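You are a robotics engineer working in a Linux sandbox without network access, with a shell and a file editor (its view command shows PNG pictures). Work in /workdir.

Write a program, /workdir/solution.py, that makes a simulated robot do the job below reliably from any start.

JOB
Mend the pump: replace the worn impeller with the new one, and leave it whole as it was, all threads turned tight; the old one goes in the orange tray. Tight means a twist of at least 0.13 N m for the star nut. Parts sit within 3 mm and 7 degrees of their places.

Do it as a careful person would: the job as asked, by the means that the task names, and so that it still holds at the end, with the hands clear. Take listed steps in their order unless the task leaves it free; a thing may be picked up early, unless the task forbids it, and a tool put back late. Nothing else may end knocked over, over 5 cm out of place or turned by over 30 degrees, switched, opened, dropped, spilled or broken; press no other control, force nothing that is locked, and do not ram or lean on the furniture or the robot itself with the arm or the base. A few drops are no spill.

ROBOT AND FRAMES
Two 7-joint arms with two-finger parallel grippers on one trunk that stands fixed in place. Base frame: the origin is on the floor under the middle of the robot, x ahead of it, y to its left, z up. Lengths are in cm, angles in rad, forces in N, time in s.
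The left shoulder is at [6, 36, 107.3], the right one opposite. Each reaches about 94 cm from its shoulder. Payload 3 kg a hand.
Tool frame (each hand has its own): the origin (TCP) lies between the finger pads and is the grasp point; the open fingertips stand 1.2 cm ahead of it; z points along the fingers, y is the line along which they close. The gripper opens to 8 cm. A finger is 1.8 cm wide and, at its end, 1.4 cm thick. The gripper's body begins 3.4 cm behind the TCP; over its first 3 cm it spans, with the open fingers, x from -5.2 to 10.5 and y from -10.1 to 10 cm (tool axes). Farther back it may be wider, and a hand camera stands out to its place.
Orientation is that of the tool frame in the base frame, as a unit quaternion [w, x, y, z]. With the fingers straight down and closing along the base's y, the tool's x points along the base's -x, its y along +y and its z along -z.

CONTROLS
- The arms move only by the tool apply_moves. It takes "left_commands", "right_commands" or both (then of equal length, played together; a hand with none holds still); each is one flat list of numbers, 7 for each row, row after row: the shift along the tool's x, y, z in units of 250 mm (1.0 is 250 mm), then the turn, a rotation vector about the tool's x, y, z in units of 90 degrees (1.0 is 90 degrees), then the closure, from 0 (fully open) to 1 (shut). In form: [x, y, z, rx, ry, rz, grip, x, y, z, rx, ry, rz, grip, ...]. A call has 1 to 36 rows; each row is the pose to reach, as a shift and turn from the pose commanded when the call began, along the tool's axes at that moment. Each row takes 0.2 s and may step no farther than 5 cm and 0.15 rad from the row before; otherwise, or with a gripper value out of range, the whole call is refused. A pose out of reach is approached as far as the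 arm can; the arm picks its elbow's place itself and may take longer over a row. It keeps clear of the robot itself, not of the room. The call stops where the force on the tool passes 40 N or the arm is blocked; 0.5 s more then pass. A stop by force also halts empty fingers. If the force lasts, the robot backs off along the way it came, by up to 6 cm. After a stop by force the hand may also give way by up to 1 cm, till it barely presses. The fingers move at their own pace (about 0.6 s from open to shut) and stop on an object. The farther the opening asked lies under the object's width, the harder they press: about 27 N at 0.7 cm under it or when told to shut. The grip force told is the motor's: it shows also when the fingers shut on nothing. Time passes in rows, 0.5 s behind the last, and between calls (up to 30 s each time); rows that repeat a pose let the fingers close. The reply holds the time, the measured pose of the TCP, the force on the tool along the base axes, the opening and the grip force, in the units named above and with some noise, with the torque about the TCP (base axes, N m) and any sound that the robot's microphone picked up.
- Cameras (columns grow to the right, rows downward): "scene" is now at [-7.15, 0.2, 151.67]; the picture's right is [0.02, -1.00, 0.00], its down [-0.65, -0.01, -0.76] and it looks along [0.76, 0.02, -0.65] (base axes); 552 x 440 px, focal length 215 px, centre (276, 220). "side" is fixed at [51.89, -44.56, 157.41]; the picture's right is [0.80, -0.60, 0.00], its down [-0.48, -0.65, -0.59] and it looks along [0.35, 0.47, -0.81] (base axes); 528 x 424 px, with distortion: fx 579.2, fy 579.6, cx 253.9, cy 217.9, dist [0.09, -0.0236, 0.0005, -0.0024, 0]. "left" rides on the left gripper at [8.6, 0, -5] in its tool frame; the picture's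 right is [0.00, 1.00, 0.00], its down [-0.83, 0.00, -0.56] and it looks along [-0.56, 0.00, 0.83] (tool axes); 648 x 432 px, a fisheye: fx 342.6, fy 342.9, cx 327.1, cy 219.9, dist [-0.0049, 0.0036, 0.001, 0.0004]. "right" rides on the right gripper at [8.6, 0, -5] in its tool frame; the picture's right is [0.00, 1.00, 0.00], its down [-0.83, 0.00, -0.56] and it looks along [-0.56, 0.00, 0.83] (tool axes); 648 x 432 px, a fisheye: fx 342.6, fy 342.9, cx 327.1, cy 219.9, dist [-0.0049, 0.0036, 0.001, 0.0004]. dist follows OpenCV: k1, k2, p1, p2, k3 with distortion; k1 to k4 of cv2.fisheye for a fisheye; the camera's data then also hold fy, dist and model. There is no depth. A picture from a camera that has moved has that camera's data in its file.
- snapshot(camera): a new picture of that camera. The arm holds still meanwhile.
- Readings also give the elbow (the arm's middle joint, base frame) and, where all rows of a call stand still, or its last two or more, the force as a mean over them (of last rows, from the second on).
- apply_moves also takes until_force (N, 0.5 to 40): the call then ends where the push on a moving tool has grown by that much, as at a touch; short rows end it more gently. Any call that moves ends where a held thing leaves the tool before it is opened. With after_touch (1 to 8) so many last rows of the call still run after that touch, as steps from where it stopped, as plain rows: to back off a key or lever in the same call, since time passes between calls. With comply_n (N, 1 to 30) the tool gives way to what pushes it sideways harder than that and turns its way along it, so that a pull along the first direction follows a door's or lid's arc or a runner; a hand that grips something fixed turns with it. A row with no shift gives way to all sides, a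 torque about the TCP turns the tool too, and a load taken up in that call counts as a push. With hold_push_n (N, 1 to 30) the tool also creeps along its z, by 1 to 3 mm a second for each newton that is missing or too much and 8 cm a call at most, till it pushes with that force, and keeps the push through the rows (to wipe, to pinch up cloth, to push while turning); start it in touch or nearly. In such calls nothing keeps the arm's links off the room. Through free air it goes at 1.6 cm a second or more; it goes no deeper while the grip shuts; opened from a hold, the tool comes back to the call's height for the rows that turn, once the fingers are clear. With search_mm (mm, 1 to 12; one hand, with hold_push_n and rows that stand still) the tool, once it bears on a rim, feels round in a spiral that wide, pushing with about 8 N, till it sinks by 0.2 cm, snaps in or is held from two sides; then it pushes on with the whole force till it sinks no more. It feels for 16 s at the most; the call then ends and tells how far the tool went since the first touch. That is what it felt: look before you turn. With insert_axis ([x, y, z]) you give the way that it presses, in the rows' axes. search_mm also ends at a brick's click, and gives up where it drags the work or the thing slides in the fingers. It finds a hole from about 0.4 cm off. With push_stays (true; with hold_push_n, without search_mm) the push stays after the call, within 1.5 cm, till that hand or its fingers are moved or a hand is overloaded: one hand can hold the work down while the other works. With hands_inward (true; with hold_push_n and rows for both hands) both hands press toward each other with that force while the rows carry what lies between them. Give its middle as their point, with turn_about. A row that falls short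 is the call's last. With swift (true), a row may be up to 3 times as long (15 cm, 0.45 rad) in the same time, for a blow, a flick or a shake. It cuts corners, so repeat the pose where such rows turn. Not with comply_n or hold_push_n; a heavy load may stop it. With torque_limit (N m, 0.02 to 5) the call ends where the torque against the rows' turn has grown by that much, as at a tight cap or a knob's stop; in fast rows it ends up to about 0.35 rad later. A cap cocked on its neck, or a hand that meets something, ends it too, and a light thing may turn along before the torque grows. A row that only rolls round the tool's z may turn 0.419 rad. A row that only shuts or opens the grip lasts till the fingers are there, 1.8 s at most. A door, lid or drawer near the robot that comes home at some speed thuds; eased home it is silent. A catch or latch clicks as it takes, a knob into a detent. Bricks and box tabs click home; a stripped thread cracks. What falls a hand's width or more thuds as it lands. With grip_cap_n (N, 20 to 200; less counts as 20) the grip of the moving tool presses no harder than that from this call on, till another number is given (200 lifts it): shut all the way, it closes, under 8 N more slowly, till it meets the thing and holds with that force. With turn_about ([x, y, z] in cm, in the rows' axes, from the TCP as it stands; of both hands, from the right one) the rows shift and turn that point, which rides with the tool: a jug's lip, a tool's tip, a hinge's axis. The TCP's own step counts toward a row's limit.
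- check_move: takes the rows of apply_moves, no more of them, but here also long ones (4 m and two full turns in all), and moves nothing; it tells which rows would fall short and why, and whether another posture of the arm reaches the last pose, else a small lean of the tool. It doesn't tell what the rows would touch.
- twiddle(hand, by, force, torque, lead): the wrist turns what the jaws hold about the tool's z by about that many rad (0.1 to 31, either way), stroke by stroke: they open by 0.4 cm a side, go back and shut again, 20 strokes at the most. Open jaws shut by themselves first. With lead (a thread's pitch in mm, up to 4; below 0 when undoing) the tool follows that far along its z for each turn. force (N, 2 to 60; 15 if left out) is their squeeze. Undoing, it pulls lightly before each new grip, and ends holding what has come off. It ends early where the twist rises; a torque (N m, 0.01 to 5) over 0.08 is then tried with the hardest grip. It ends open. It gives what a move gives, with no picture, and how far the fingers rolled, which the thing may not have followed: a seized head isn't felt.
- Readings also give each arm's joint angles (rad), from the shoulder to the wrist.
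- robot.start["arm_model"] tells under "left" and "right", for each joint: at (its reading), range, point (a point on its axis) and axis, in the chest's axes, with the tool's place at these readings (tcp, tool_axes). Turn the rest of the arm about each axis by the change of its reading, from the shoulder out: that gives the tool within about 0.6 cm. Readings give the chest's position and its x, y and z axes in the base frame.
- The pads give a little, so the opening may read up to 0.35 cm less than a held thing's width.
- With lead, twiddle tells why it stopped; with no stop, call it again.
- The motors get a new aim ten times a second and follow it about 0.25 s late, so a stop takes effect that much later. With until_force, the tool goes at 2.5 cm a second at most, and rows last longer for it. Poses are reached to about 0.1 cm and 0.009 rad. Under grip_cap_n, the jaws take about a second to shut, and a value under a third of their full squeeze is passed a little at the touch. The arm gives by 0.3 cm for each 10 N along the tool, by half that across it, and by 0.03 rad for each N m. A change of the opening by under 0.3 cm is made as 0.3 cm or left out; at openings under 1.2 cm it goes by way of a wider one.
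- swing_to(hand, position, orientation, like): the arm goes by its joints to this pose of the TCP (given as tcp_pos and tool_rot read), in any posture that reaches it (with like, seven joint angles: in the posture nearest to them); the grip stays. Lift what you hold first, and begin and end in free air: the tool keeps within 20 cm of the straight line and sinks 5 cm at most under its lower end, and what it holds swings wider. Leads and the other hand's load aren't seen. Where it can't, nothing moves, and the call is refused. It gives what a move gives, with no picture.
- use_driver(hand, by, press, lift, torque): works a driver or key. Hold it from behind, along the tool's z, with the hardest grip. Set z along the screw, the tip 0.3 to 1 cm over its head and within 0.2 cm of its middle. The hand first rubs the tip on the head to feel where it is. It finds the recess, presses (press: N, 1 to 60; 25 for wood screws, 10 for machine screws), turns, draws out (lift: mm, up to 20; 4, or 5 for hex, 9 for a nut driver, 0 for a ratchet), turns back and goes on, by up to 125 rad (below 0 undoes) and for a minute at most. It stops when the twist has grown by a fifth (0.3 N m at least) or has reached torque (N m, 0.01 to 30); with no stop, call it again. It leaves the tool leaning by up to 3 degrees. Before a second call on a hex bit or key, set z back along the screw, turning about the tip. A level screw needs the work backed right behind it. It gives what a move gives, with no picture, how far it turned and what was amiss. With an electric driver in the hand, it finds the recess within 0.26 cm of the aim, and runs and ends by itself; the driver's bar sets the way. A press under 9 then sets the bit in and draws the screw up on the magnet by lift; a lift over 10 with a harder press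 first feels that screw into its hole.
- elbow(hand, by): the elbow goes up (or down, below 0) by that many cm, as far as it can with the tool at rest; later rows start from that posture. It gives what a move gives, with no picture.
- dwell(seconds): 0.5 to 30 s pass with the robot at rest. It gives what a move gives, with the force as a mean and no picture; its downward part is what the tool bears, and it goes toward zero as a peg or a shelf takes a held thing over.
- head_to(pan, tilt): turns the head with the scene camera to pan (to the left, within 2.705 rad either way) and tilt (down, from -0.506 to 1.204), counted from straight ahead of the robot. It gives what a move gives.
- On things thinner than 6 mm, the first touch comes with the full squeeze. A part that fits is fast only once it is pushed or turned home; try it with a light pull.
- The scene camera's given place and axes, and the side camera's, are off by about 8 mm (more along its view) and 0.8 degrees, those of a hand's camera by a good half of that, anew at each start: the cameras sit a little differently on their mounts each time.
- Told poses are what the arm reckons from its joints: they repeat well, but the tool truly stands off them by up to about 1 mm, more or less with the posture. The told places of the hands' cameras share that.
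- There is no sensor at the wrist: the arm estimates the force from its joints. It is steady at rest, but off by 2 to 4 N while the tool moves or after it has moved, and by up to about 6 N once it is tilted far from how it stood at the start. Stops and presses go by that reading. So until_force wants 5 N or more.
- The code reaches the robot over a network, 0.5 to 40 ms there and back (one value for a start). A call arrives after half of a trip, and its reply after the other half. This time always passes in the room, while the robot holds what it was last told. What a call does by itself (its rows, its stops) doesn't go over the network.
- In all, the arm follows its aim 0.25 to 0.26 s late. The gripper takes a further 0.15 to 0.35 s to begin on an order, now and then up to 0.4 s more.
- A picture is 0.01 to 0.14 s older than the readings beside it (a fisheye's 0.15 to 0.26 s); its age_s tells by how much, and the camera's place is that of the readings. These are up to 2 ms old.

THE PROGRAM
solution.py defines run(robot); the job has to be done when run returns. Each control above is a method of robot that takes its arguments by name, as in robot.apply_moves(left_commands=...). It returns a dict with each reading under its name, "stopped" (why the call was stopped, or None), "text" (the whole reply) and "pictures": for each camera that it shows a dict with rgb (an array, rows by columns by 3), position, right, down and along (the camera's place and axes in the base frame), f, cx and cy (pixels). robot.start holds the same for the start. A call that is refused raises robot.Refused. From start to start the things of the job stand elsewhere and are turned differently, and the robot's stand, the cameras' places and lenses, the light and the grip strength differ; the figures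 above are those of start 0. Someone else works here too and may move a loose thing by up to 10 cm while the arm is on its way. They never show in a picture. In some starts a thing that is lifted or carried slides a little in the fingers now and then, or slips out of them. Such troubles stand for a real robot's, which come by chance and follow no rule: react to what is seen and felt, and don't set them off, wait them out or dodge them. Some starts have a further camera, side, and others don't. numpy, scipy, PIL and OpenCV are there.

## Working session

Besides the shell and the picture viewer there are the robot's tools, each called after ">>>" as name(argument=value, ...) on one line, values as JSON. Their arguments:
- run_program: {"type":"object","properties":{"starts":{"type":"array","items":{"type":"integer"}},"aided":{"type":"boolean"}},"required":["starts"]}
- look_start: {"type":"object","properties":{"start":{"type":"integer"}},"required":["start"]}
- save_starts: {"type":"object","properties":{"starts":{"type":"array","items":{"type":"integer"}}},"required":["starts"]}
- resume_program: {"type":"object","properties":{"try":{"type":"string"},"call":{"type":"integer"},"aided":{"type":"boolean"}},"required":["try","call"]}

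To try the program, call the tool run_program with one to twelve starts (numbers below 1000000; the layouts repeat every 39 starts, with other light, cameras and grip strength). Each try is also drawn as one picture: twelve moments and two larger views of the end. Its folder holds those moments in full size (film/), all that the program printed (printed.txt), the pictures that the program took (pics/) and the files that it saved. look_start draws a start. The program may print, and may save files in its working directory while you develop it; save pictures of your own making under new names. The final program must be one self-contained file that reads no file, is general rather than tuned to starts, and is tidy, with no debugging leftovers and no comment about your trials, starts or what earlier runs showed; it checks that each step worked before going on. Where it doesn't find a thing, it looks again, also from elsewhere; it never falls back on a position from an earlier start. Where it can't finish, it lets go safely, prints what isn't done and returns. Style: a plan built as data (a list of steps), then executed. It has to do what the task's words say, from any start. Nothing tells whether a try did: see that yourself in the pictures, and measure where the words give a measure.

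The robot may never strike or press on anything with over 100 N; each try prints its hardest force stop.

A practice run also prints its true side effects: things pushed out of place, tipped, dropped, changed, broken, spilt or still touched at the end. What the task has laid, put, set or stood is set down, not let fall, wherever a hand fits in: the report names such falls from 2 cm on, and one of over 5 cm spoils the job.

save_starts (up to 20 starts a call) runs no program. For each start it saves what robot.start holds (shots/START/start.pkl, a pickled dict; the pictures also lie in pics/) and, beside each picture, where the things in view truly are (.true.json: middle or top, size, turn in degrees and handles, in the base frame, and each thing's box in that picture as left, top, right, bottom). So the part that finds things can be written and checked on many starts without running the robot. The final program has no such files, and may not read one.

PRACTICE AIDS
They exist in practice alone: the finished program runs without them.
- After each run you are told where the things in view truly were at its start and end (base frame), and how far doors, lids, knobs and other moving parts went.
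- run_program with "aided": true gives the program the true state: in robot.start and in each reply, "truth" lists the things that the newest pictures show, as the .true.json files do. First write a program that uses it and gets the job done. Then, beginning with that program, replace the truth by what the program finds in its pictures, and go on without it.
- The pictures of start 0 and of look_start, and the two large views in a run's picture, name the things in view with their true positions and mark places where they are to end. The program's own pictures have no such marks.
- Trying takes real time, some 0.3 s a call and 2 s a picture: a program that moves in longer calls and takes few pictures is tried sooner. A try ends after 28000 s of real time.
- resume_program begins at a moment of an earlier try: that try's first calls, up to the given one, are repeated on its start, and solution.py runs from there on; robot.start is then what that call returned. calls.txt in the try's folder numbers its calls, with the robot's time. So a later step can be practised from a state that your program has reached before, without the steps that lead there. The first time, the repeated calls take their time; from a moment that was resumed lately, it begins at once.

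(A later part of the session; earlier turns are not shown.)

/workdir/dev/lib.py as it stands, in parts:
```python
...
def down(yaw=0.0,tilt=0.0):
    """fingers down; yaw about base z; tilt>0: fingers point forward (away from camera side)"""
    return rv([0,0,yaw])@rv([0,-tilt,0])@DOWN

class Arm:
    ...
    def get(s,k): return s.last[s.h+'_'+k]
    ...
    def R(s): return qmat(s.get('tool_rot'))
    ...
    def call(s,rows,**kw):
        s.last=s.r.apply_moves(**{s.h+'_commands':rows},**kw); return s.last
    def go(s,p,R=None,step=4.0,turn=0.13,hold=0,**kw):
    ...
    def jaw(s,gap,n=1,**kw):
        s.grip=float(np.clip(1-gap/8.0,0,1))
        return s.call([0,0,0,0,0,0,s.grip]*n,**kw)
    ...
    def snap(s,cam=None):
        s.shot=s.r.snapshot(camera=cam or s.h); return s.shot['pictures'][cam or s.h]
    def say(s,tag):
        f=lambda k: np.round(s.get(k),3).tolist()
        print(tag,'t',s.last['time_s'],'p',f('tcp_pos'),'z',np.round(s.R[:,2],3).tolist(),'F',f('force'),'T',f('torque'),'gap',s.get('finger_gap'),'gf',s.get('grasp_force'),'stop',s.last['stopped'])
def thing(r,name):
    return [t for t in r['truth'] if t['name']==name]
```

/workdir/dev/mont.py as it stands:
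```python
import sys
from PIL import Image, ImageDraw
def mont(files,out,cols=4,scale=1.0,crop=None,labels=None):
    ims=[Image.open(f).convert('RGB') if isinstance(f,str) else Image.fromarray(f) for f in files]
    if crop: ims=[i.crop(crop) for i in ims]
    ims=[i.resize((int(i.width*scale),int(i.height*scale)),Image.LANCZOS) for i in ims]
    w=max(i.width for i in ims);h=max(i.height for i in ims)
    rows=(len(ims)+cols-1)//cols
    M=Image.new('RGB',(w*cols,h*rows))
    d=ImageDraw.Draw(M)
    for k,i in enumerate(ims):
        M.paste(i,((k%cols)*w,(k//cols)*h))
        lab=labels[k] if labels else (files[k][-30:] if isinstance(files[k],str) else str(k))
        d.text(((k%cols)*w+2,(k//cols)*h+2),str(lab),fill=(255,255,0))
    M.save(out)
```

>>> run_program(starts=[0], aided=true)

```text
start 0: the program ran to its end; ended at 28 s after 35 calls; force stops 1, the hardest at 49 N; side effects: none; picture: runs/005_start0/film.png
truly, at the start (base frame, cm): new impeller middle [79.4, 12.8, 76.1], turned -102.0 degrees; pump housing middle [76.5, 1.0, 82.0], turned -90.0 degrees; impeller keeper middle [77.0, 1.0, 82.4], turned -90.0 degrees; star nut middle [81.2, 1.0, 83.1], turned -90.0 degrees; star nut middle [74.6, 4.4, 83.1], turned -90.0 degrees; star nut middle [74.6, -2.5, 83.1], turned -90.0 degrees; pump scrap top [81.5, -18.5, 75.5], turned -90.0 degrees; drain pump motor middle [77.1, 1.0, 79.2], turned -90.0 degrees; orange tray middle [81.5, -18.5, 76.3], turned -90.0 degrees; pump job board middle [74.5, 1.0, 75.5], turned -90.0 degrees
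truly, at the end (base frame, cm): new impeller middle [79.4, 12.8, 76.1], turned -102.0 degrees; pump housing middle [76.5, 1.0, 82.0], turned -90.0 degrees; impeller keeper middle [77.0, 1.0, 82.4], turned -90.0 degrees; star nut middle [81.2, 1.0, 83.1], turned -90.0 degrees; star nut middle [74.6, 4.4, 83.1], turned -90.0 degrees; star nut middle [74.6, -2.5, 83.1], turned -90.0 degrees; pump scrap top [81.5, -18.5, 75.5], turned -90.0 degrees; drain pump motor middle [77.1, 1.0, 79.2], turned -90.0 degrees; pump job board middle [74.5, 1.0, 75.5], turned -90.0 degrees; orange tray middle [81.5, -18.5, 76.3], turned -90.0 degrees; drain pump leaflet middle [102.7, 3.1, 87.3], turned -91.0 degrees
007, -0.256, 0.967, -0.014]', 'left_force: [0.4, 2.2, 0.9]', 'left_mean force: [0.4, 2.14, 0.85]', 'left_torque: [-0.1, -0.1, -0.02]', 'left_finger_gap: 0.1', 'left_grasp_force: 0.0', 'left_joint angles: [0.328, 0.908, 0.145, 1.26, -0.124, 0.953, 1.005]', 'left_elbow: [33.98, 25.21, 120.31]', 'stops so far: 1, the hardest at 49 N', 'fingers rolled: 0.0', 'strokes: 0', 'stopped: the jaws are shut, and hold nothing']
tw t 22.4 p [74.82, 4.39, 85.34] z [0.021, -0.023, -1.0] F [0.4, 2.2, 0.9] T [-0.1, -0.1, -0.02] gap 0.1 gf 0.0 stop the jaws are shut, and hold nothing
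     star nut [81.2, 1.0, 83.1] -90.0 0
     star nut [74.6, 4.4, 83.1] -90.0 0
     star nut [74.6, -2.5, 83.1] -90.0 0
     drain pump motor [77.1, 1.0, 79.2] -90.0 0
['time_s: 24.5', 'left_tcp_pos: [74.81, 4.39, 85.34]', 'left_tool_rot: [0.007, -0.256, 0.967, -0.014]', 'left_force: [0.4, 2.1, 0.9]', 'left_mean force: [0.43, 2.14, 0.86]', 'left_torque: [-0.09, -0.1, -0.02]', 'left_finger_gap: 0.1', 'left_grasp_force: 0.2', 'left_joint angles: [0.328, 0.908, 0.145, 1.26, -0.124, 0.953, 1.005]', 'left_elbow: [33.98, 25.21, 120.31]', 'stops so far: 1, the hardest at 49 N', 'fingers rolled: 0.0', 'strokes: 0', 'stopped: the jaws are shut, and hold nothing']
tw t 24.5 p [74.81, 4.39, 85.34] z [0.021, -0.023, -1.0] F [0.4, 2.1, 0.9] T [-0.09, -0.1, -0.02] gap 0.1 gf 0.2 stop the jaws are shut, and hold nothing
     star nut [81.2, 1.0, 83.1] -90.0 0
     star nut [74.6, 4.4, 83.1] -90.0 0
     star nut [74.6, -2.5, 83.1] -90.0 0
     drain pump motor [77.1, 1.0, 79.2] -90.0 0
['time_s: 26.6', 'left_tcp_pos: [74.81, 4.39, 85.34]', 'left_tool_rot: [0.007, -0.256, 0.967, -0.014]', 'left_force: [0.4, 2.2, 0.9]', 'left_mean force: [0.42, 2.15, 0.86]', 'left_torque: [-0.09, -0.11, -0.01]', 'left_finger_gap: 0.1', 'left_grasp_force: 0.2', 'left_joint angles: [0.328, 0.908, 0.145, 1.26, -0.124, 0.953, 1.005]', 'left_elbow: [33.98, 25.21, 120.31]', 'stops so far: 1, the hardest at 49 N', 'fingers rolled: 0.0', 'strokes: 0', 'stopped: the jaws are shut, and hold nothing']
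tw t 26.6 p [74.81, 4.39, 85.34] z [0.021, -0.023, -1.0] F [0.4, 2.2, 0.9] T [-0.09, -0.11, -0.01] gap 0.1 gf 0.2 stop the jaws are shut, and hold nothing
     star nut [81.2, 1.0, 83.1] -90.0 0
     star nut [74.6, 4.4, 83.1] -90.0 0
     star nut [74.6, -2.5, 83.1] -90.0 0
     drain pump motor [77.1, 1.0, 79.2] -90.0 0
     star nut [81.2, 1.0, 83.1] -90.0 0
     star nut [74.6, 4.4, 83.1] -90.0 0
     star nut [74.6, -2.5, 83.1] -90.0 0
```

```bash
cd /workdir; head -5 runs/005_start0/printed.txt | cut -c1-300; python3 -c "
import sys,glob; sys.path.insert(0,'dev')
from mont import mont
f=sorted(glob.glob('runs/005_start0/pics/*_left.png'))[1:]
mont(f[:4],'dev/v.png',2,1.4)
"
```

```text
at t 7.9 p [74.84, 4.38, 85.53] z [0.029, -0.03, -0.999] F [0.6, 2.9, 2.7] T [-0.18, 0.07, 0.13] gap 3.03 gf 0.5 stop stopped in row 2 (left hand): the force on the tool passed its limit at 49 N (the readings are from after the stop); the commanded pose is now the measured one
grip t 9.7 p [74.81, 4.38, 85.34] z [0.021, -0.023, -1.0] F [0.3, 2.1, 0.9] T [-0.09, -0.1, -0.01] gap 0.1 gf 0.1 stop None
     star nut [81.2, 1.0, 83.1] -90.0 0
     star nut [74.6, 4.4, 83.1] -90.0 0
     star nut [74.6, -2.5, 83.1] -90.0 0
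```

View /workdir/dev/v.png

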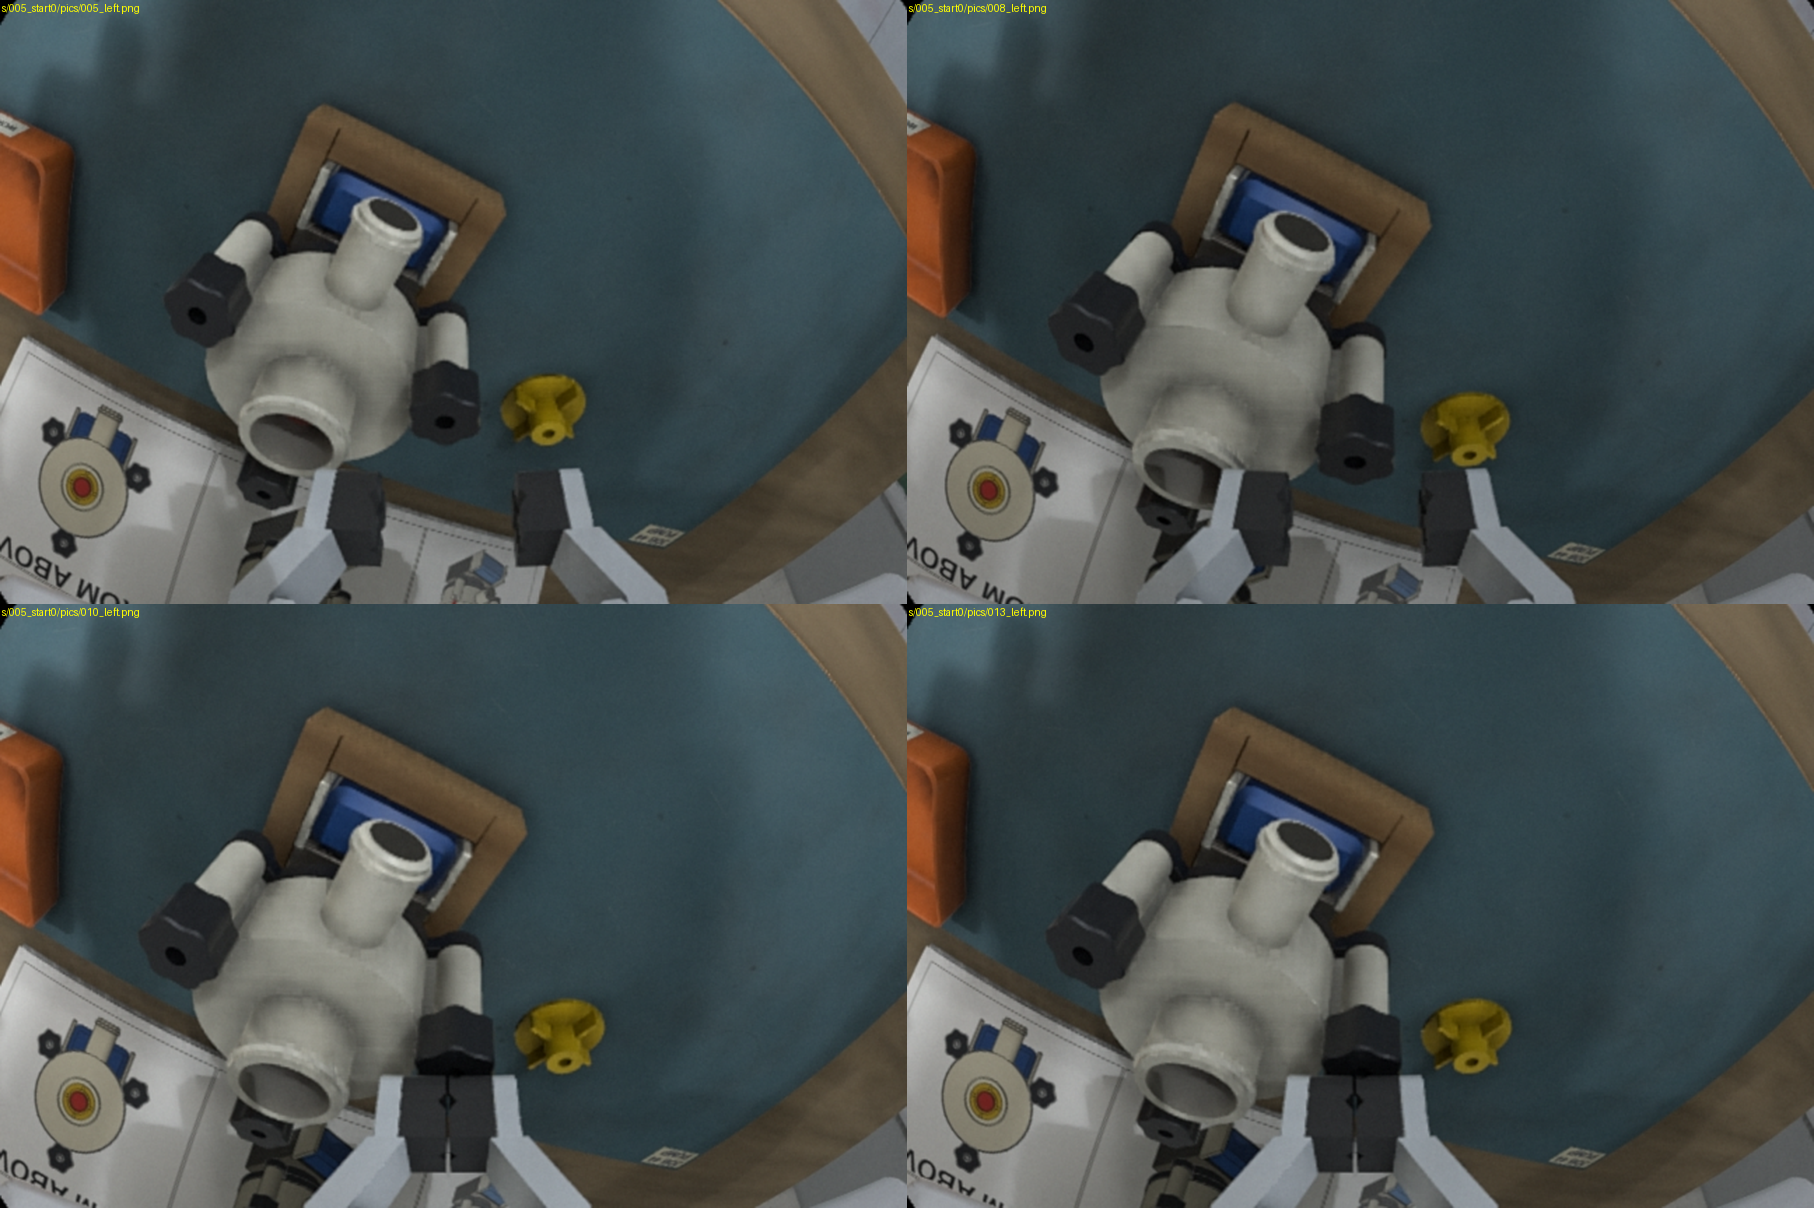

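```bash
cd /workdir; cat > dev/e2.py <<'E'
def tr(r,names=('star nut',)):
    for t in r.get('truth',[]):
        if t['name'] in names: print('    ',t['name'],t.get('centre'),t.get('yaw'),t.get('tilt'),end=';')
    print()
def extra(r):
    return [l for l in r['text'].split('\n') if not l.startswith(('right_','left_','chest','head','time','stopped'))]
def run(robot):
    L=Arm(robot,'left')
    n=np.array([77-2.409,1+3.44,83.1])
    yaw=math.radians(-90)
    L.go([n[0],n[1],92],down(yaw)); L.jaw(2.8); L.go([n[0],n[1],87],down(yaw),hold=2); L.snap()
    L.go([n[0],n[1],83.85],down(yaw),step=1,hold=2,until_force=6); L.go([n[0],n[1],83.85],down(yaw),step=1,hold=2,until_force=6); L.say('at'); L.snap()
    L.jaw(0,grip_cap_n=20); L.say('grip'); L.snap(); tr(L.shot,('star nut','drain pump motor'))
    for i in range(8):
        L.last=robot.twiddle(hand='left',by=-1.05 if i<2 else -3.14,lead=-1.0,force=30); print(extra(L.last)); L.say('tw'); print(np.degrees(np.arctan2(-L.R[0,1],L.R[1,1])))
        L.snap(); tr(L.shot,('star nut','drain pump motor'))
        if L.get('grasp_force')>3 or L.get('finger_gap')<1: break
    L.grip=1-L.get('finger_gap')/8 if L.get('grasp_force')<3 else 1
    L.go(L.p+[0,0,4],step=1); L.snap(); tr(L.shot)
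E
cat dev/lib.py dev/e2.py > solution.py
```

```text
(no output)
```

>>> run_program(starts=[0], aided=true)

```text
start 0: the program ran to its end; ended at 177 s after 27 calls; force stops 0; side effects: none; picture: runs/006_start0/film.png
truly, at the start (base frame, cm): new impeller middle [79.4, 12.8, 76.1], turned -102.0 degrees; pump housing middle [76.5, 1.0, 82.0], turned -90.0 degrees; impeller keeper middle [77.0, 1.0, 82.4], turned -90.0 degrees; star nut middle [81.2, 1.0, 83.1], turned -90.0 degrees; star nut middle [74.6, 4.4, 83.1], turned -90.0 degrees; star nut middle [74.6, -2.5, 83.1], turned -90.0 degrees; pump scrap top [81.5, -18.5, 75.5], turned -90.0 degrees; drain pump motor middle [77.1, 1.0, 79.2], turned -90.0 degrees; orange tray middle [81.5, -18.5, 76.3], turned -90.0 degrees; pump job board middle [74.5, 1.0, 75.5], turned -90.0 degrees
truly, at the end (base frame, cm): new impeller middle [79.4, 12.8, 76.1], turned -102.0 degrees; pump housing middle [76.5, 1.0, 82.0], turned -90.0 degrees; impeller keeper middle [77.0, 1.0, 82.4], turned -90.0 degrees; star nut middle [81.2, 1.0, 83.1], turned -90.0 degrees; star nut middle [74.6, 4.4, 83.4], turned 10.0 degrees; star nut middle [74.6, -2.4, 83.1], turned -90.0 degrees; pump scrap top [81.5, -18.5, 75.5], turned -90.0 degrees; drain pump motor middle [77.1, 1.0, 79.2], turned -90.0 degrees; pump job board middle [74.5, 1.0, 75.5], turned -90.0 degrees; orange tray middle [81.5, -18.5, 76.3], turned -90.0 degrees; drain pump leaflet middle [102.7, 3.1, 87.3], turned -91.0 degrees
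, 4.9, 2.5] T [0.1, -0.12, 0.07] gap 3.06 gf 0.2 stop None
30.15852732029998
     star nut [81.2, 0.9, 83.1] -90.0 1;     star nut [74.6, 4.4, 83.2] 30.0 1;     star nut [74.6, -2.5, 83.1] -90.0 1;     drain pump motor [77.1, 1.0, 79.2] -90.0 1;
['fingers rolled: -3.142', 'strokes: 4']
tw t 61.5 p [74.54, 4.53, 84.22] z [-0.005, 0.015, -1.0] F [-2.6, 4.1, 1.9] T [0.22, -0.07, -0.08] gap 3.03 gf 0.1 stop None
38.64725324847712
     star nut [81.3, 0.9, 83.1] -90.0 1;     star nut [74.7, 4.4, 83.2] -159.0 1;     star nut [74.7, -2.5, 83.1] -90.0 1;     drain pump motor [77.1, 1.0, 79.2] -90.0 1;
['fingers rolled: -3.142', 'strokes: 4']
tw t 99.2 p [74.55, 4.53, 84.6] z [-0.01, 0.028, -1.0] F [-2.9, 4.0, 3.5] T [-0.17, -0.05, 0.03] gap 3.16 gf 0.0 stop None
47.14471058863801
     star nut [81.4, 0.9, 83.1] -90.0 2;     star nut [74.8, 4.3, 83.4] 17.0 2;     star nut [74.8, -2.5, 83.2] -90.0 2;     drain pump motor [77.2, 0.9, 79.3] -90.0 2;
['fingers rolled: -3.142', 'strokes: 2']
tw t 118.0 p [74.55, 4.53, 84.69] z [-0.011, 0.03, -0.999] F [-3.5, 3.6, 2.3] T [0.05, -0.1, -0.04] gap 3.03 gf 0.1 stop None
47.191956278036436
     star nut [81.3, 0.9, 83.1] -90.0 1;     star nut [74.7, 4.4, 83.4] -170.0 1;     star nut [74.7, -2.5, 83.2] -90.0 1;     drain pump motor [77.1, 1.0, 79.3] -90.0 1;
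['fingers rolled: -3.142', 'strokes: 2']
tw t 137.3 p [74.51, 4.46, 84.75] z [-0.018, 0.036, -0.999] F [-3.9, 3.4, 1.9] T [0.04, -0.24, -0.13] gap 3.03 gf 0.0 stop None
47.556280621491155
     star nut [81.4, 0.9, 83.1] -90.0 1;     star nut [74.8, 4.4, 83.4] 12.0 1;     star nut [74.7, -2.5, 83.2] -90.0 1;     drain pump motor [77.2, 1.0, 79.3] -90.0 1;
['fingers rolled: -3.142', 'strokes: 2']
tw t 156.8 p [74.56, 4.55, 84.86] z [-0.023, 0.038, -0.999] F [-3.3, 2.5, 2.6] T [0.08, -0.2, 0.06] gap 3.03 gf 0.1 stop None
47.55593633878995
     star nut [81.3, 0.9, 83.1] -90.0 1;     star nut [74.7, 4.4, 83.4] -170.0 1;     star nut [74.7, -2.5, 83.2] -90.0 1;     drain pump motor [77.1, 1.0, 79.3] -90.0 1;
['fingers rolled: -3.142', 'strokes: 2']
tw t 175.5 p [74.55, 4.49, 84.97] z [-0.028, 0.034, -0.999] F [-4.0, 4.6, 3.5] T [-0.06, -0.26, -0.09] gap 3.03 gf 0.0 stop None
47.65321990897492
     star nut [81.3, 0.9, 83.1] -90.0 1;     star nut [74.7, 4.4, 83.5] 10.0 1;     star nut [74.7, -2.5, 83.2] -90.0 1;     drain pump motor [77.1, 1.0, 79.3] -90.0 1;
     star nut [81.2, 1.0, 83.1] -90.0 0;     star nut [74.6, 4.4, 83.4] 10.0 0;     star nut [74.6, -2.4, 83.1] -90.0 0;
```

```bash
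cd /workdir; head -16 runs/006_start0/printed.txt | cut -c1-300; python3 -c "
import sys,glob; sys.path.insert(0,'dev')
from mont import mont
f=sorted(glob.glob('runs/006_start0/pics/*_left.png'))[1:]
mont([f[1],f[2],f[3],f[4],f[6],f[-1]],'dev/v.png',3,1.6,crop=(130,130,520,432))
"
```

```text
at t 9.4 p [74.55, 4.41, 83.84] z [0.007, -0.004, -1.0] F [0.2, 1.4, 1.4] T [-0.04, -0.03, 0.09] gap 2.86 gf 0.0 stop None
grip t 11.4 p [74.57, 4.41, 83.84] z [0.006, -0.003, -1.0] F [-0.1, 1.6, 1.3] T [-0.04, -0.1, 0.08] gap 1.97 gf 16.4 stop None
     star nut [81.2, 1.0, 83.1] -90.0 0;     star nut [74.6, 4.4, 83.1] -90.0 0;     star nut [74.6, -2.5, 83.1] -90.0 0;     drain pump motor [77.1, 1.0, 79.2] -90.0 0;
['fingers rolled: -1.047', 'strokes: 1']
tw t 17.5 p [74.56, 4.41, 83.86] z [0.008, -0.0, -1.0] F [0.8, -0.1, 1.5] T [0.16, -0.13, 0.03] gap 3.16 gf 0.0 stop None
-30.127640691956312
     star nut [81.2, 1.0, 83.1] -90.0 0;     star nut [74.6, 4.4, 83.1] -30.0 0;     star nut [74.6, -2.5, 83.1] -90.0 0;     drain pump motor [77.1, 1.0, 79.2] -90.0 0;
['fingers rolled: -1.047', 'strokes: 1']
tw t 23.9 p [74.51, 4.6, 83.91] z [0.002, -0.006, -1.0] F [-3.2, 4.9, 2.5] T [0.1, -0.12, 0.07] gap 3.06 gf 0.2 stop None
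30.15852732029998
     star nut [81.2, 0.9, 83.1] -90.0 1;     star nut [74.6, 4.4, 83.2] 30.0 1;     star nut [74.6, -2.5, 83.1] -90.0 1;     drain pump motor [77.1, 1.0, 79.2] -90.0 1;
['fingers rolled: -3.142', 'strokes: 4']
tw t 61.5 p [74.54, 4.53, 84.22] z [-0.005, 0.015, -1.0] F [-2.6, 4.1, 1.9] T [0.22, -0.07, -0.08] gap 3.03 gf 0.1 stop None
38.64725324847712
     star nut [81.3, 0.9, 83.1] -90.0 1;     star nut [74.7, 4.4, 83.2] -159.0 1;     star nut [74.7, -2.5, 83.1] -90.0 1;     drain pump motor [77.1, 1.0, 79.2] -90.0 1;
['fingers rolled: -3.142', 'strokes: 4']
```

View /workdir/dev/v.png

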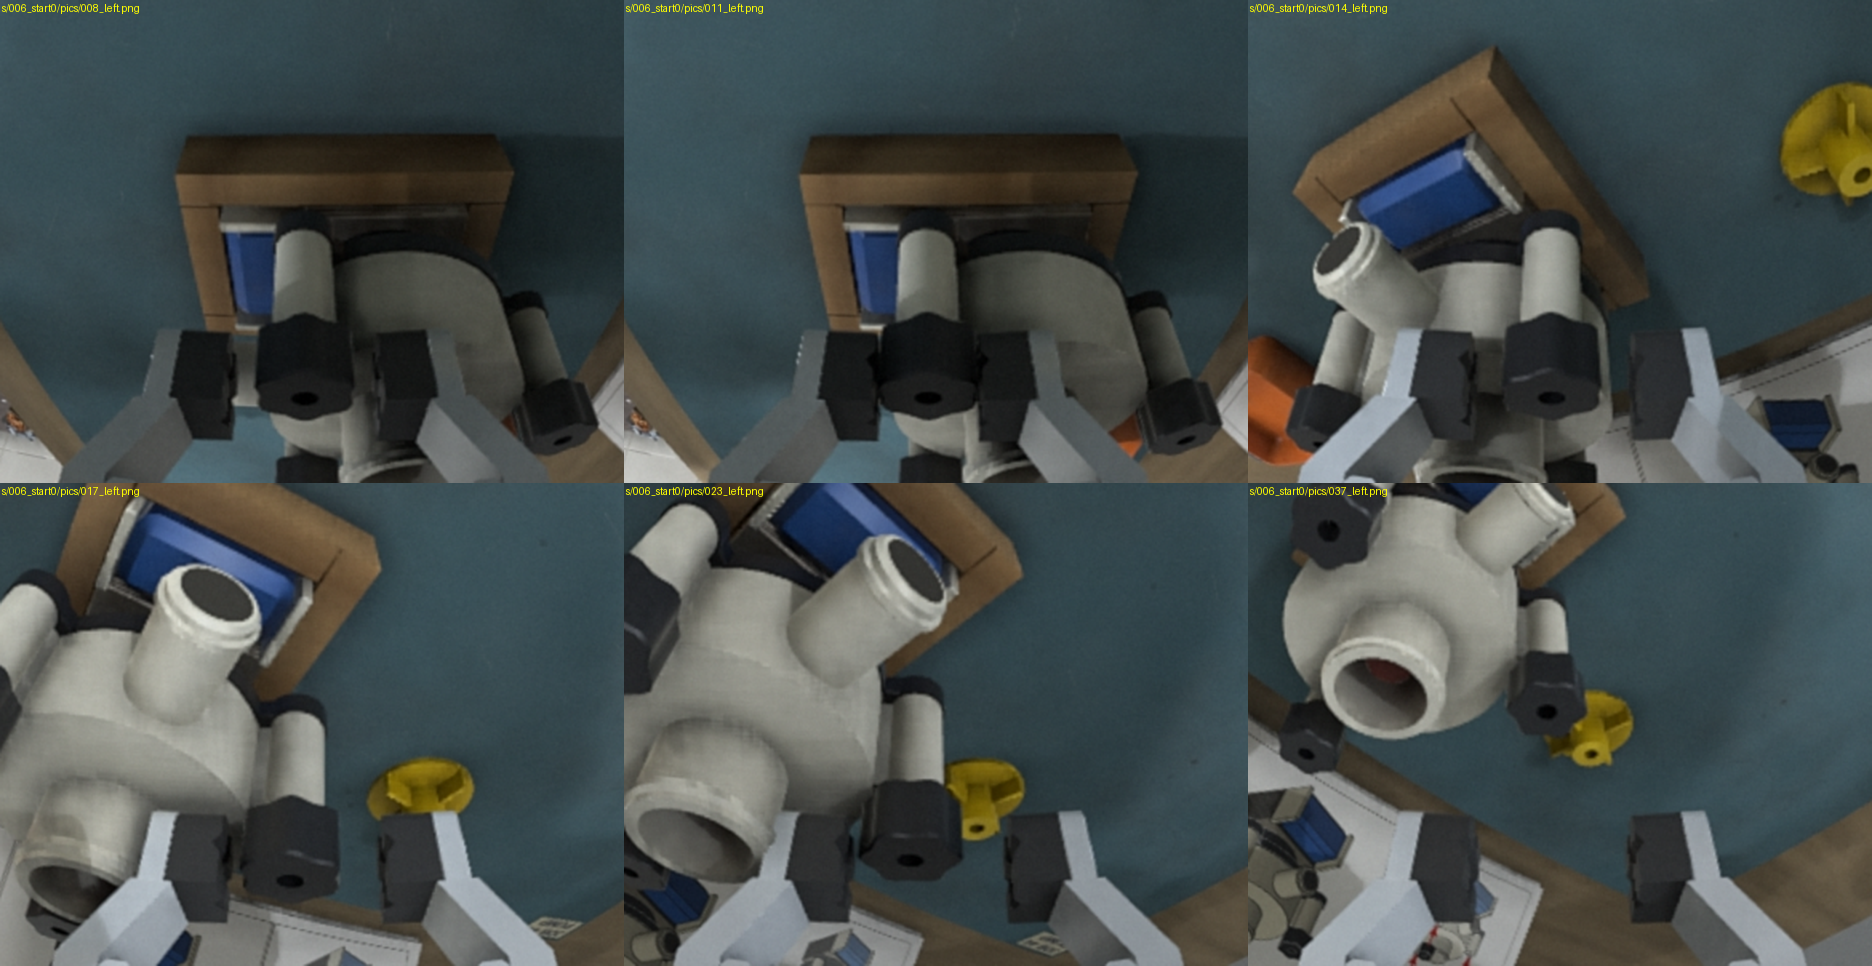

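```bash
cd /workdir; ls -la --time-style=full-iso runs/006_start0 runs/006_start0/pics | head -30; ls -la --time-style=full-iso solution.py; cat runs/006_start0/calls.txt
```

```text
runs/006_start0:
total 1292
drwxr-xr-x 4 agent agent    4096 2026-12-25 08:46:16.273831827 +0000 .
drwxr-xr-x 6 agent agent    4096 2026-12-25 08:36:04.873810756 +0000 ..
-rw-r--r-- 1 agent agent     520 1970-01-01 00:00:00.000000000 +0000 calls.txt
drwxr-xr-x 2 agent agent    4096 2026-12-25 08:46:16.253831827 +0000 film
-rw-r--r-- 1 agent agent 1291805 1970-01-01 00:00:00.000000000 +0000 film.png
drwxr-xr-x 2 agent agent    4096 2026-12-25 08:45:59.925964254 +0000 pics
-rw-r--r-- 1 agent agent    3377 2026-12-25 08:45:59.945831264 +0000 printed.txt
-rw-r--r-- 1 agent agent    3615 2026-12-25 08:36:04.879858487 +0000 solution.py

runs/006_start0/pics:
total 5508
drwxr-xr-x 2 agent agent   4096 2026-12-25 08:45:59.925964254 +0000 .
drwxr-xr-x 4 agent agent   4096 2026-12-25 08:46:16.273831827 +0000 ..
-rw-r--r-- 1 agent agent    269 1970-01-01 00:00:00.000000000 +0000 000_left.json
-rw-r--r-- 1 agent agent 348380 1970-01-01 00:00:00.000000000 +0000 000_left.png
-rw-r--r-- 1 agent agent    270 1970-01-01 00:00:00.000000000 +0000 000_right.json
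-rw-r--r-- 1 agent agent 306845 1970-01-01 00:00:00.000000000 +0000 000_right.png
-rw-r--r-- 1 agent agent    194 1970-01-01 00:00:00.000000000 +0000 000_scene.json
-rw-r--r-- 1 agent agent 367836 1970-01-01 00:00:00.000000000 +0000 000_scene.png
-rw-r--r-- 1 agent agent    274 1970-01-01 00:00:00.000000000 +0000 000_side.json
-rw-r--r-- 1 agent agent 304553 1970-01-01 00:00:00.000000000 +0000 000_side.png
-rw-r--r-- 1 agent agent    270 1970-01-01 00:00:00.000000000 +0000 005_left.json
-rw-r--r-- 1 agent agent 360679 1970-01-01 00:00:00.000000000 +0000 005_left.png
-rw-r--r-- 1 agent agent    269 1970-01-01 00:00:00.000000000 +0000 008_left.json
-rw-r--r-- 1 agent agent 346748 1970-01-01 00:00:00.000000000 +0000 008_left.png
-rw-r--r-- 1 agent agent    266 1970-01-01 00:00:00.000000000 +0000 011_left.json
-rw-r--r-- 1 agent agent 348964 1970-01-01 00:00:00.000000000 +0000 011_left.png
-rw-r--r-- 1 agent agent    269 1970-01-01 00:00:00.000000000 +0000 014_left.json
-rw-r--r-- 1 agent agent 3615 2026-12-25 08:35:34.645809714 +0000 solution.py
1 3.2 s apply_moves
2 4.5 s apply_moves
3 5.9 s apply_moves
4 5.9 s snapshot
5 8.2 s apply_moves
6 9.4 s apply_moves
7 9.4 s snapshot
8 11.4 s apply_moves
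9 11.4 s snapshot
10 17.5 s twiddle
11 17.5 s snapshot
12 23.9 s twiddle
13 23.9 s snapshot
14 61.5 s twiddle
15 61.5 s snapshot
16 99.2 s twiddle
17 99.2 s snapshot
18 118.0 s twiddle
19 118.1 s snapshot
20 137.3 s twiddle
21 137.4 s snapshot
22 156.8 s twiddle
23 156.8 s snapshot
24 175.5 s twiddle
25 175.5 s snapshot
26 176.9 s apply_moves
27 176.9 s snapshot
```

```bash
cd /workdir; for r in runs/*; do echo $r; stat -c '%y %n' $r/solution.py $r/printed.txt $r/film; done; ls -la --time-style=full-iso runs/006_start0/pics --time=ctime | grep png; ls -la --time-style=full-iso runs/005_start0/pics --time=ctime | grep png | head -8
```

```text
runs/003_start0
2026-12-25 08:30:26.945693592 +0000 runs/003_start0/solution.py
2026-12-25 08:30:36.513799439 +0000 runs/003_start0/printed.txt
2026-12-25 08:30:43.145799668 +0000 runs/003_start0/film
runs/004_start0
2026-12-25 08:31:36.770337975 +0000 runs/004_start0/solution.py
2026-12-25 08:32:02.093802388 +0000 runs/004_start0/printed.txt
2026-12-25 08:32:14.957802832 +0000 runs/004_start0/film
runs/005_start0
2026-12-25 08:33:47.955590885 +0000 runs/005_start0/solution.py
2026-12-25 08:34:51.729808235 +0000 runs/005_start0/printed.txt
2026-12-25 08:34:59.413808500 +0000 runs/005_start0/film
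runs/006_start0
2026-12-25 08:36:04.879858487 +0000 runs/006_start0/solution.py
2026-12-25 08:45:59.945831264 +0000 runs/006_start0/printed.txt
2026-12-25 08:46:16.253831827 +0000 runs/006_start0/film
-rw-r--r-- 1 agent agent 348380 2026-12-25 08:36:06.356268120 +0000 000_left.png
-rw-r--r-- 1 agent agent 306845 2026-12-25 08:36:06.355398427 +0000 000_right.png
-rw-r--r-- 1 agent agent 367836 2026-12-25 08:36:06.350574126 +0000 000_scene.png
-rw-r--r-- 1 agent agent 304553 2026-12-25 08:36:06.360048642 +0000 000_side.png
-rw-r--r-- 1 agent agent 360679 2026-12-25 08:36:14.810522254 +0000 005_left.png
-rw-r--r-- 1 agent agent 346748 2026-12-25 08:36:19.353396728 +0000 008_left.png
-rw-r--r-- 1 agent agent 348964 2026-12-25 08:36:24.648440896 +0000 011_left.png
-rw-r--r-- 1 agent agent 340412 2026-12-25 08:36:38.617401892 +0000 014_left.png
-rw-r--r-- 1 agent agent 347384 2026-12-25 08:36:57.362180242 +0000 017_left.png
-rw-r--r-- 1 agent agent 347521 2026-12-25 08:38:53.274889662 +0000 020_left.png
-rw-r--r-- 1 agent agent 348300 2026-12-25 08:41:13.694571943 +0000 023_left.png
-rw-r--r-- 1 agent agent 350609 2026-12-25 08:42:27.846448112 +0000 026_left.png
-rw-r--r-- 1 agent agent 351060 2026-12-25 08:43:33.869496111 +0000 029_left.png
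-rw-r--r-- 1 agent agent 348946 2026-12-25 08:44:51.014327354 +0000 032_left.png
-rw-r--r-- 1 agent agent 349762 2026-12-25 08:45:54.672591976 +0000 035_left.png
-rw-r--r-- 1 agent agent 361320 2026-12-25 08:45:59.925964254 +0000 037_left.png
-rw-r--r-- 1 agent agent 348380 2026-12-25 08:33:49.452865253 +0000 000_left.png
-rw-r--r-- 1 agent agent 306845 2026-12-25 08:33:49.451992994 +0000 000_right.png
-rw-r--r-- 1 agent agent 367836 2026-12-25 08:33:49.448474651 +0000 000_scene.png
-rw-r--r-- 1 agent agent 304553 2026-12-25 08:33:49.453742640 +0000 000_side.png
-rw-r--r-- 1 agent agent 349239 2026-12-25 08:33:58.365806396 +0000 005_left.png
-rw-r--r-- 1 agent agent 344289 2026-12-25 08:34:06.573304887 +0000 008_left.png
-rw-r--r-- 1 agent agent 346680 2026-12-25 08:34:13.615919435 +0000 010_left.png
-rw-r--r-- 1 agent agent 344785 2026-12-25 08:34:17.208909604 +0000 013_left.png
```

```bash
cd /workdir; cat >> dev/lib.py <<'E'
import time as _t
_T0=_t.time()
def tr(r,names=('star nut',)):
    print('   rt%.0f'%(_t.time()-_T0),end='')
    for t in r.get('truth',[]):
        if t['name'] in names: print('  ',t['name'][-7:],t.get('centre'),t.get('yaw'),t.get('tilt'),end=';')
    print()
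def extra(r):
    return [l for l in r['text'].split('\n') if not l.startswith(('right_','left_','chest','head','time','stopped','left joints','right joints'))]
def yawof(R): return math.degrees(math.atan2(-R[0,1],R[1,1]))
E
cat > dev/e3.py <<'E'
def run(robot):
    L=Arm(robot,'left')
    c=np.array([77.,11.])
    n=np.array([c[0]-2.409,c[1]+3.44,83.1])
    d=math.radians
    L.go([n[0],n[1],88],down(d(-55))); L.jaw(2.5)
    L.go([n[0],n[1],85.5],down(d(-55)),hold=1);L.go([n[0],n[1],83.8],down(d(-55)),step=1,hold=1); L.say('at')
    for y in (-60,-75,-90):
        L.go([n[0],n[1],83.8],down(d(y))); L.jaw(0); L.say('grip %d'%y); L.jaw(2.5); L.say('open')
    L.snap()
    z=83.8
    G=1-1.2/8; O=1-2.45/8
    for i in range(14):
        L.go([n[0],n[1],z],down(d(-115))) if i%2==0 else None
        rows=[]
        for s in range(3):
            rows+=[0,0,0,0,0,0,G]
            for k in range(1,6): rows+=[0,0,0,0,0,-k*24/90*0.999,G]
            rows+=[0,0,0,0,0,-120/90*0.999,O]
            for k in range(4,-1,-1): rows+=[0,0,0,0,0,-k*24/90*0.999,O]
        L.grip=O
        L.call(rows); z+=0.1; L.say('turn %d'%(i+1)); tr(L.last,('star nut','drain pump motor'))
        if i%2==1: L.snap()
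        t=[t for t in thing(L.last,'star nut') if t['centre'][1]>13 ]
        if t and t[0]['centre'][2]<z-0.7-0.15: break
    L.snap()
    L.go([n[0],n[1],z-0.1],down(d(-55))); L.jaw(0); L.go(L.p+[0,0,0.5],step=0.25); L.say('pull'); L.snap(); tr(L.shot,('star nut','drain pump motor'))
    L.go(L.p+[0,0,2],step=0.5); L.say('pull'); L.snap(); tr(L.shot,('star nut','drain pump motor'))
E
cat dev/lib.py dev/e3.py > solution.py
```

```text
(no output)
```

>>> run_program(starts=[2], aided=true)

```text
start 2: the program ran to its end; ended at 99 s after 35 calls; force stops 0; side effects: pump knob1 is still touched; picture: runs/007_start2/film.png
truly, at the start (base frame, cm): new impeller middle [67.3, -1.2, 76.1], turned -179.0 degrees; pump housing middle [76.5, 11.0, 82.0], turned -90.0 degrees; star nut middle [81.2, 11.0, 83.1], turned -90.0 degrees; star nut middle [74.6, 14.4, 83.1], turned -90.0 degrees; star nut middle [74.6, 7.6, 83.1], turned -90.0 degrees; pump scrap top [81.7, -4.3, 75.5], turned -55.0 degrees; orange tray middle [81.7, -4.3, 76.3], turned -55.0 degrees; drain pump motor middle [77.1, 11.0, 79.2], turned -90.0 degrees; pump job board middle [74.5, 11.0, 75.5], turned -90.0 degrees
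truly, at the end (base frame, cm): new impeller middle [67.3, -1.2, 76.1], turned -179.0 degrees; pump housing middle [76.5, 11.0, 82.0], turned -90.0 degrees; star nut middle [81.2, 11.0, 83.1], turned -90.0 degrees; star nut middle [74.6, 14.5, 86.0], turned -163.0 degrees; star nut middle [74.6, 7.6, 83.1], turned -90.0 degrees; pump scrap top [81.7, -4.3, 75.5], turned -55.0 degrees; drain pump motor middle [77.0, 11.0, 79.2], turned -90.0 degrees; pump job board middle [74.5, 11.0, 75.5], turned -90.0 degrees; orange tray middle [81.7, -4.3, 76.3], turned -55.0 degrees; drain pump leaflet middle [107.1, 5.4, 87.3], turned -85.0 degrees
.09, 0.0] gap 2.42 gf 0.0 stop None
   rt53   tar nut [81.2, 11.0, 83.1] -90.0 0;   tar nut [74.6, 14.4, 83.2] -126.0 0;   tar nut [74.6, 7.6, 83.1] -90.0 0;   p motor [77.1, 11.0, 79.2] -90.0 0;
turn 2 t 38.5 p [74.57, 14.42, 83.82] z [0.005, -0.004, -1.0] F [1.4, 0.4, 0.5] T [0.08, 0.17, -0.02] gap 2.47 gf 0.0 stop None
   rt91   tar nut [81.2, 11.0, 83.1] -90.0 0;   tar nut [74.6, 14.5, 83.2] -137.0 0;   tar nut [74.6, 7.6, 83.1] -90.0 0;   p motor [77.1, 11.0, 79.2] -90.0 0;
turn 3 t 49.8 p [74.58, 14.43, 84.03] z [0.0, -0.004, -1.0] F [-0.6, 1.0, 1.7] T [0.02, 0.04, -0.01] gap 2.42 gf 0.1 stop None
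   rt127   tar nut [81.2, 11.0, 83.1] -90.0 0;   tar nut [74.6, 14.5, 83.3] -143.0 0;   tar nut [74.6, 7.6, 83.1] -90.0 0;   p motor [77.0, 11.0, 79.2] -90.0 0;
turn 4 t 60.3 p [74.65, 14.44, 83.96] z [0.001, -0.002, -1.0] F [1.8, 1.3, 1.1] T [0.04, 0.11, 0.05] gap 2.47 gf 0.1 stop None
   rt154   tar nut [81.2, 11.0, 83.1] -90.0 0;   tar nut [74.6, 14.5, 83.4] -147.0 0;   tar nut [74.6, 7.6, 83.1] -90.0 0;   p motor [77.1, 11.0, 79.2] -90.0 0;
turn 5 t 71.8 p [74.54, 14.42, 84.27] z [0.001, -0.002, -1.0] F [0.4, 0.0, 1.6] T [0.04, 0.09, 0.07] gap 2.42 gf 0.1 stop None
   rt184   tar nut [81.2, 11.0, 83.1] -90.0 0;   tar nut [74.6, 14.5, 83.5] -154.0 0;   tar nut [74.6, 7.6, 83.1] -90.0 0;   p motor [77.0, 11.0, 79.2] -90.0 0;
turn 6 t 82.6 p [74.52, 14.41, 84.27] z [0.001, 0.003, -1.0] F [0.2, -0.5, 1.0] T [0.02, 0.07, 0.07] gap 2.39 gf 0.1 stop None
   rt211   tar nut [81.2, 11.0, 83.1] -90.0 0;   tar nut [74.6, 14.5, 83.6] -166.0 0;   tar nut [74.6, 7.6, 83.1] -90.0 0;   p motor [77.0, 11.0, 79.2] -90.0 0;
turn 7 t 93.5 p [74.6, 14.41, 84.35] z [-0.002, 0.003, -1.0] F [0.4, -0.3, 1.9] T [0.07, 0.03, 0.03] gap 2.42 gf 0.1 stop None
   rt237   tar nut [81.2, 11.0, 83.1] -90.0 0;   tar nut [74.6, 14.4, 83.6] -161.0 0;   tar nut [74.6, 7.6, 83.1] -90.0 0;   p motor [77.1, 11.0, 79.2] -90.0 0;
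pull t 97.7 p [74.62, 14.47, 84.91] z [-0.0, -0.004, -1.0] F [1.2, -0.3, -0.7] T [0.07, 0.0, 0.08] gap 1.95 gf 33.0 stop None
   rt247   tar nut [81.2, 11.0, 83.1] -90.0 0;   tar nut [74.5, 14.5, 84.1] -163.0 0;   tar nut [74.6, 7.6, 83.1] -90.0 0;   p motor [77.0, 11.0, 79.2] -90.0 0;
pull t 99.1 p [74.64, 14.49, 86.88] z [-0.0, -0.004, -1.0] F [1.2, -0.4, -0.5] T [0.04, 0.21, -0.01] gap 1.95 gf 32.9 stop None
   rt251   tar nut [81.2, 11.0, 83.1] -90.0 0;   tar nut [74.6, 14.5, 86.0] -163.0 0;   tar nut [74.6, 7.6, 83.1] -90.0 0;   p motor [77.0, 11.0, 79.2] -90.0 0;
```

```bash
cd /workdir; head -9 runs/007_start2/printed.txt | cut -c1-300; python3 -c "
import sys,glob; sys.path.insert(0,'dev')
from mont import mont
f=sorted(glob.glob('runs/007_start2/pics/*_left.png'))[1:]
print(len(f))
mont([f[0],f[1],f[3],f[4],f[5],f[-1]],'dev/v.png',3,2.0,crop=(170,182,490,432))
"
```

```text
at t 5.8 p [74.6, 14.46, 83.88] z [-0.0, -0.004, -1.0] F [0.7, -0.3, 0.9] T [0.03, 0.11, 0.12] gap 2.47 gf 0.1 stop None
grip -60 t 7.6 p [74.6, 14.49, 83.72] z [-0.002, 0.001, -1.0] F [0.4, 0.6, 2.1] T [0.05, 0.03, -0.05] gap 1.98 gf 33.4 stop None
open t 8.8 p [74.6, 14.49, 83.72] z [-0.002, 0.001, -1.0] F [0.3, -0.2, 1.9] T [0.09, 0.02, -0.08] gap 2.47 gf 0.1 stop None
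grip -75 t 11.0 p [74.61, 14.46, 83.81] z [0.01, 0.003, -1.0] F [1.2, 1.3, 0.8] T [0.0, -0.04, 0.08] gap 2.0 gf 33.1 stop None
open t 12.6 p [74.6, 14.46, 83.81] z [0.01, 0.003, -1.0] F [0.4, 0.1, 0.8] T [0.01, -0.01, 0.09] gap 2.52 gf 0.0 stop None
grip -90 t 14.6 p [74.6, 14.43, 83.78] z [-0.0, 0.003, -1.0] F [0.1, -0.4, 0.7] T [0.09, 0.03, 0.14] gap 1.95 gf 32.6 stop None
open t 15.8 p [74.61, 14.43, 83.79] z [-0.008, 0.003, -1.0] F [0.5, -0.7, 0.3] T [0.15, -0.07, 0.16] gap 2.55 gf 0.1 stop None
turn 1 t 27.8 p [74.59, 14.47, 83.78] z [0.004, -0.007, -1.0] F [0.7, -0.9, 1.4] T [-0.01, -0.09, 0.0] gap 2.42 gf 0.0 stop None
   rt53   tar nut [81.2, 11.0, 83.1] -90.0 0;   tar nut [74.6, 14.4, 83.2] -126.0 0;   tar nut [74.6, 7.6, 83.1] -90.0 0;   p motor [77.1, 11.0, 79.2] -90.0 0;
7
```

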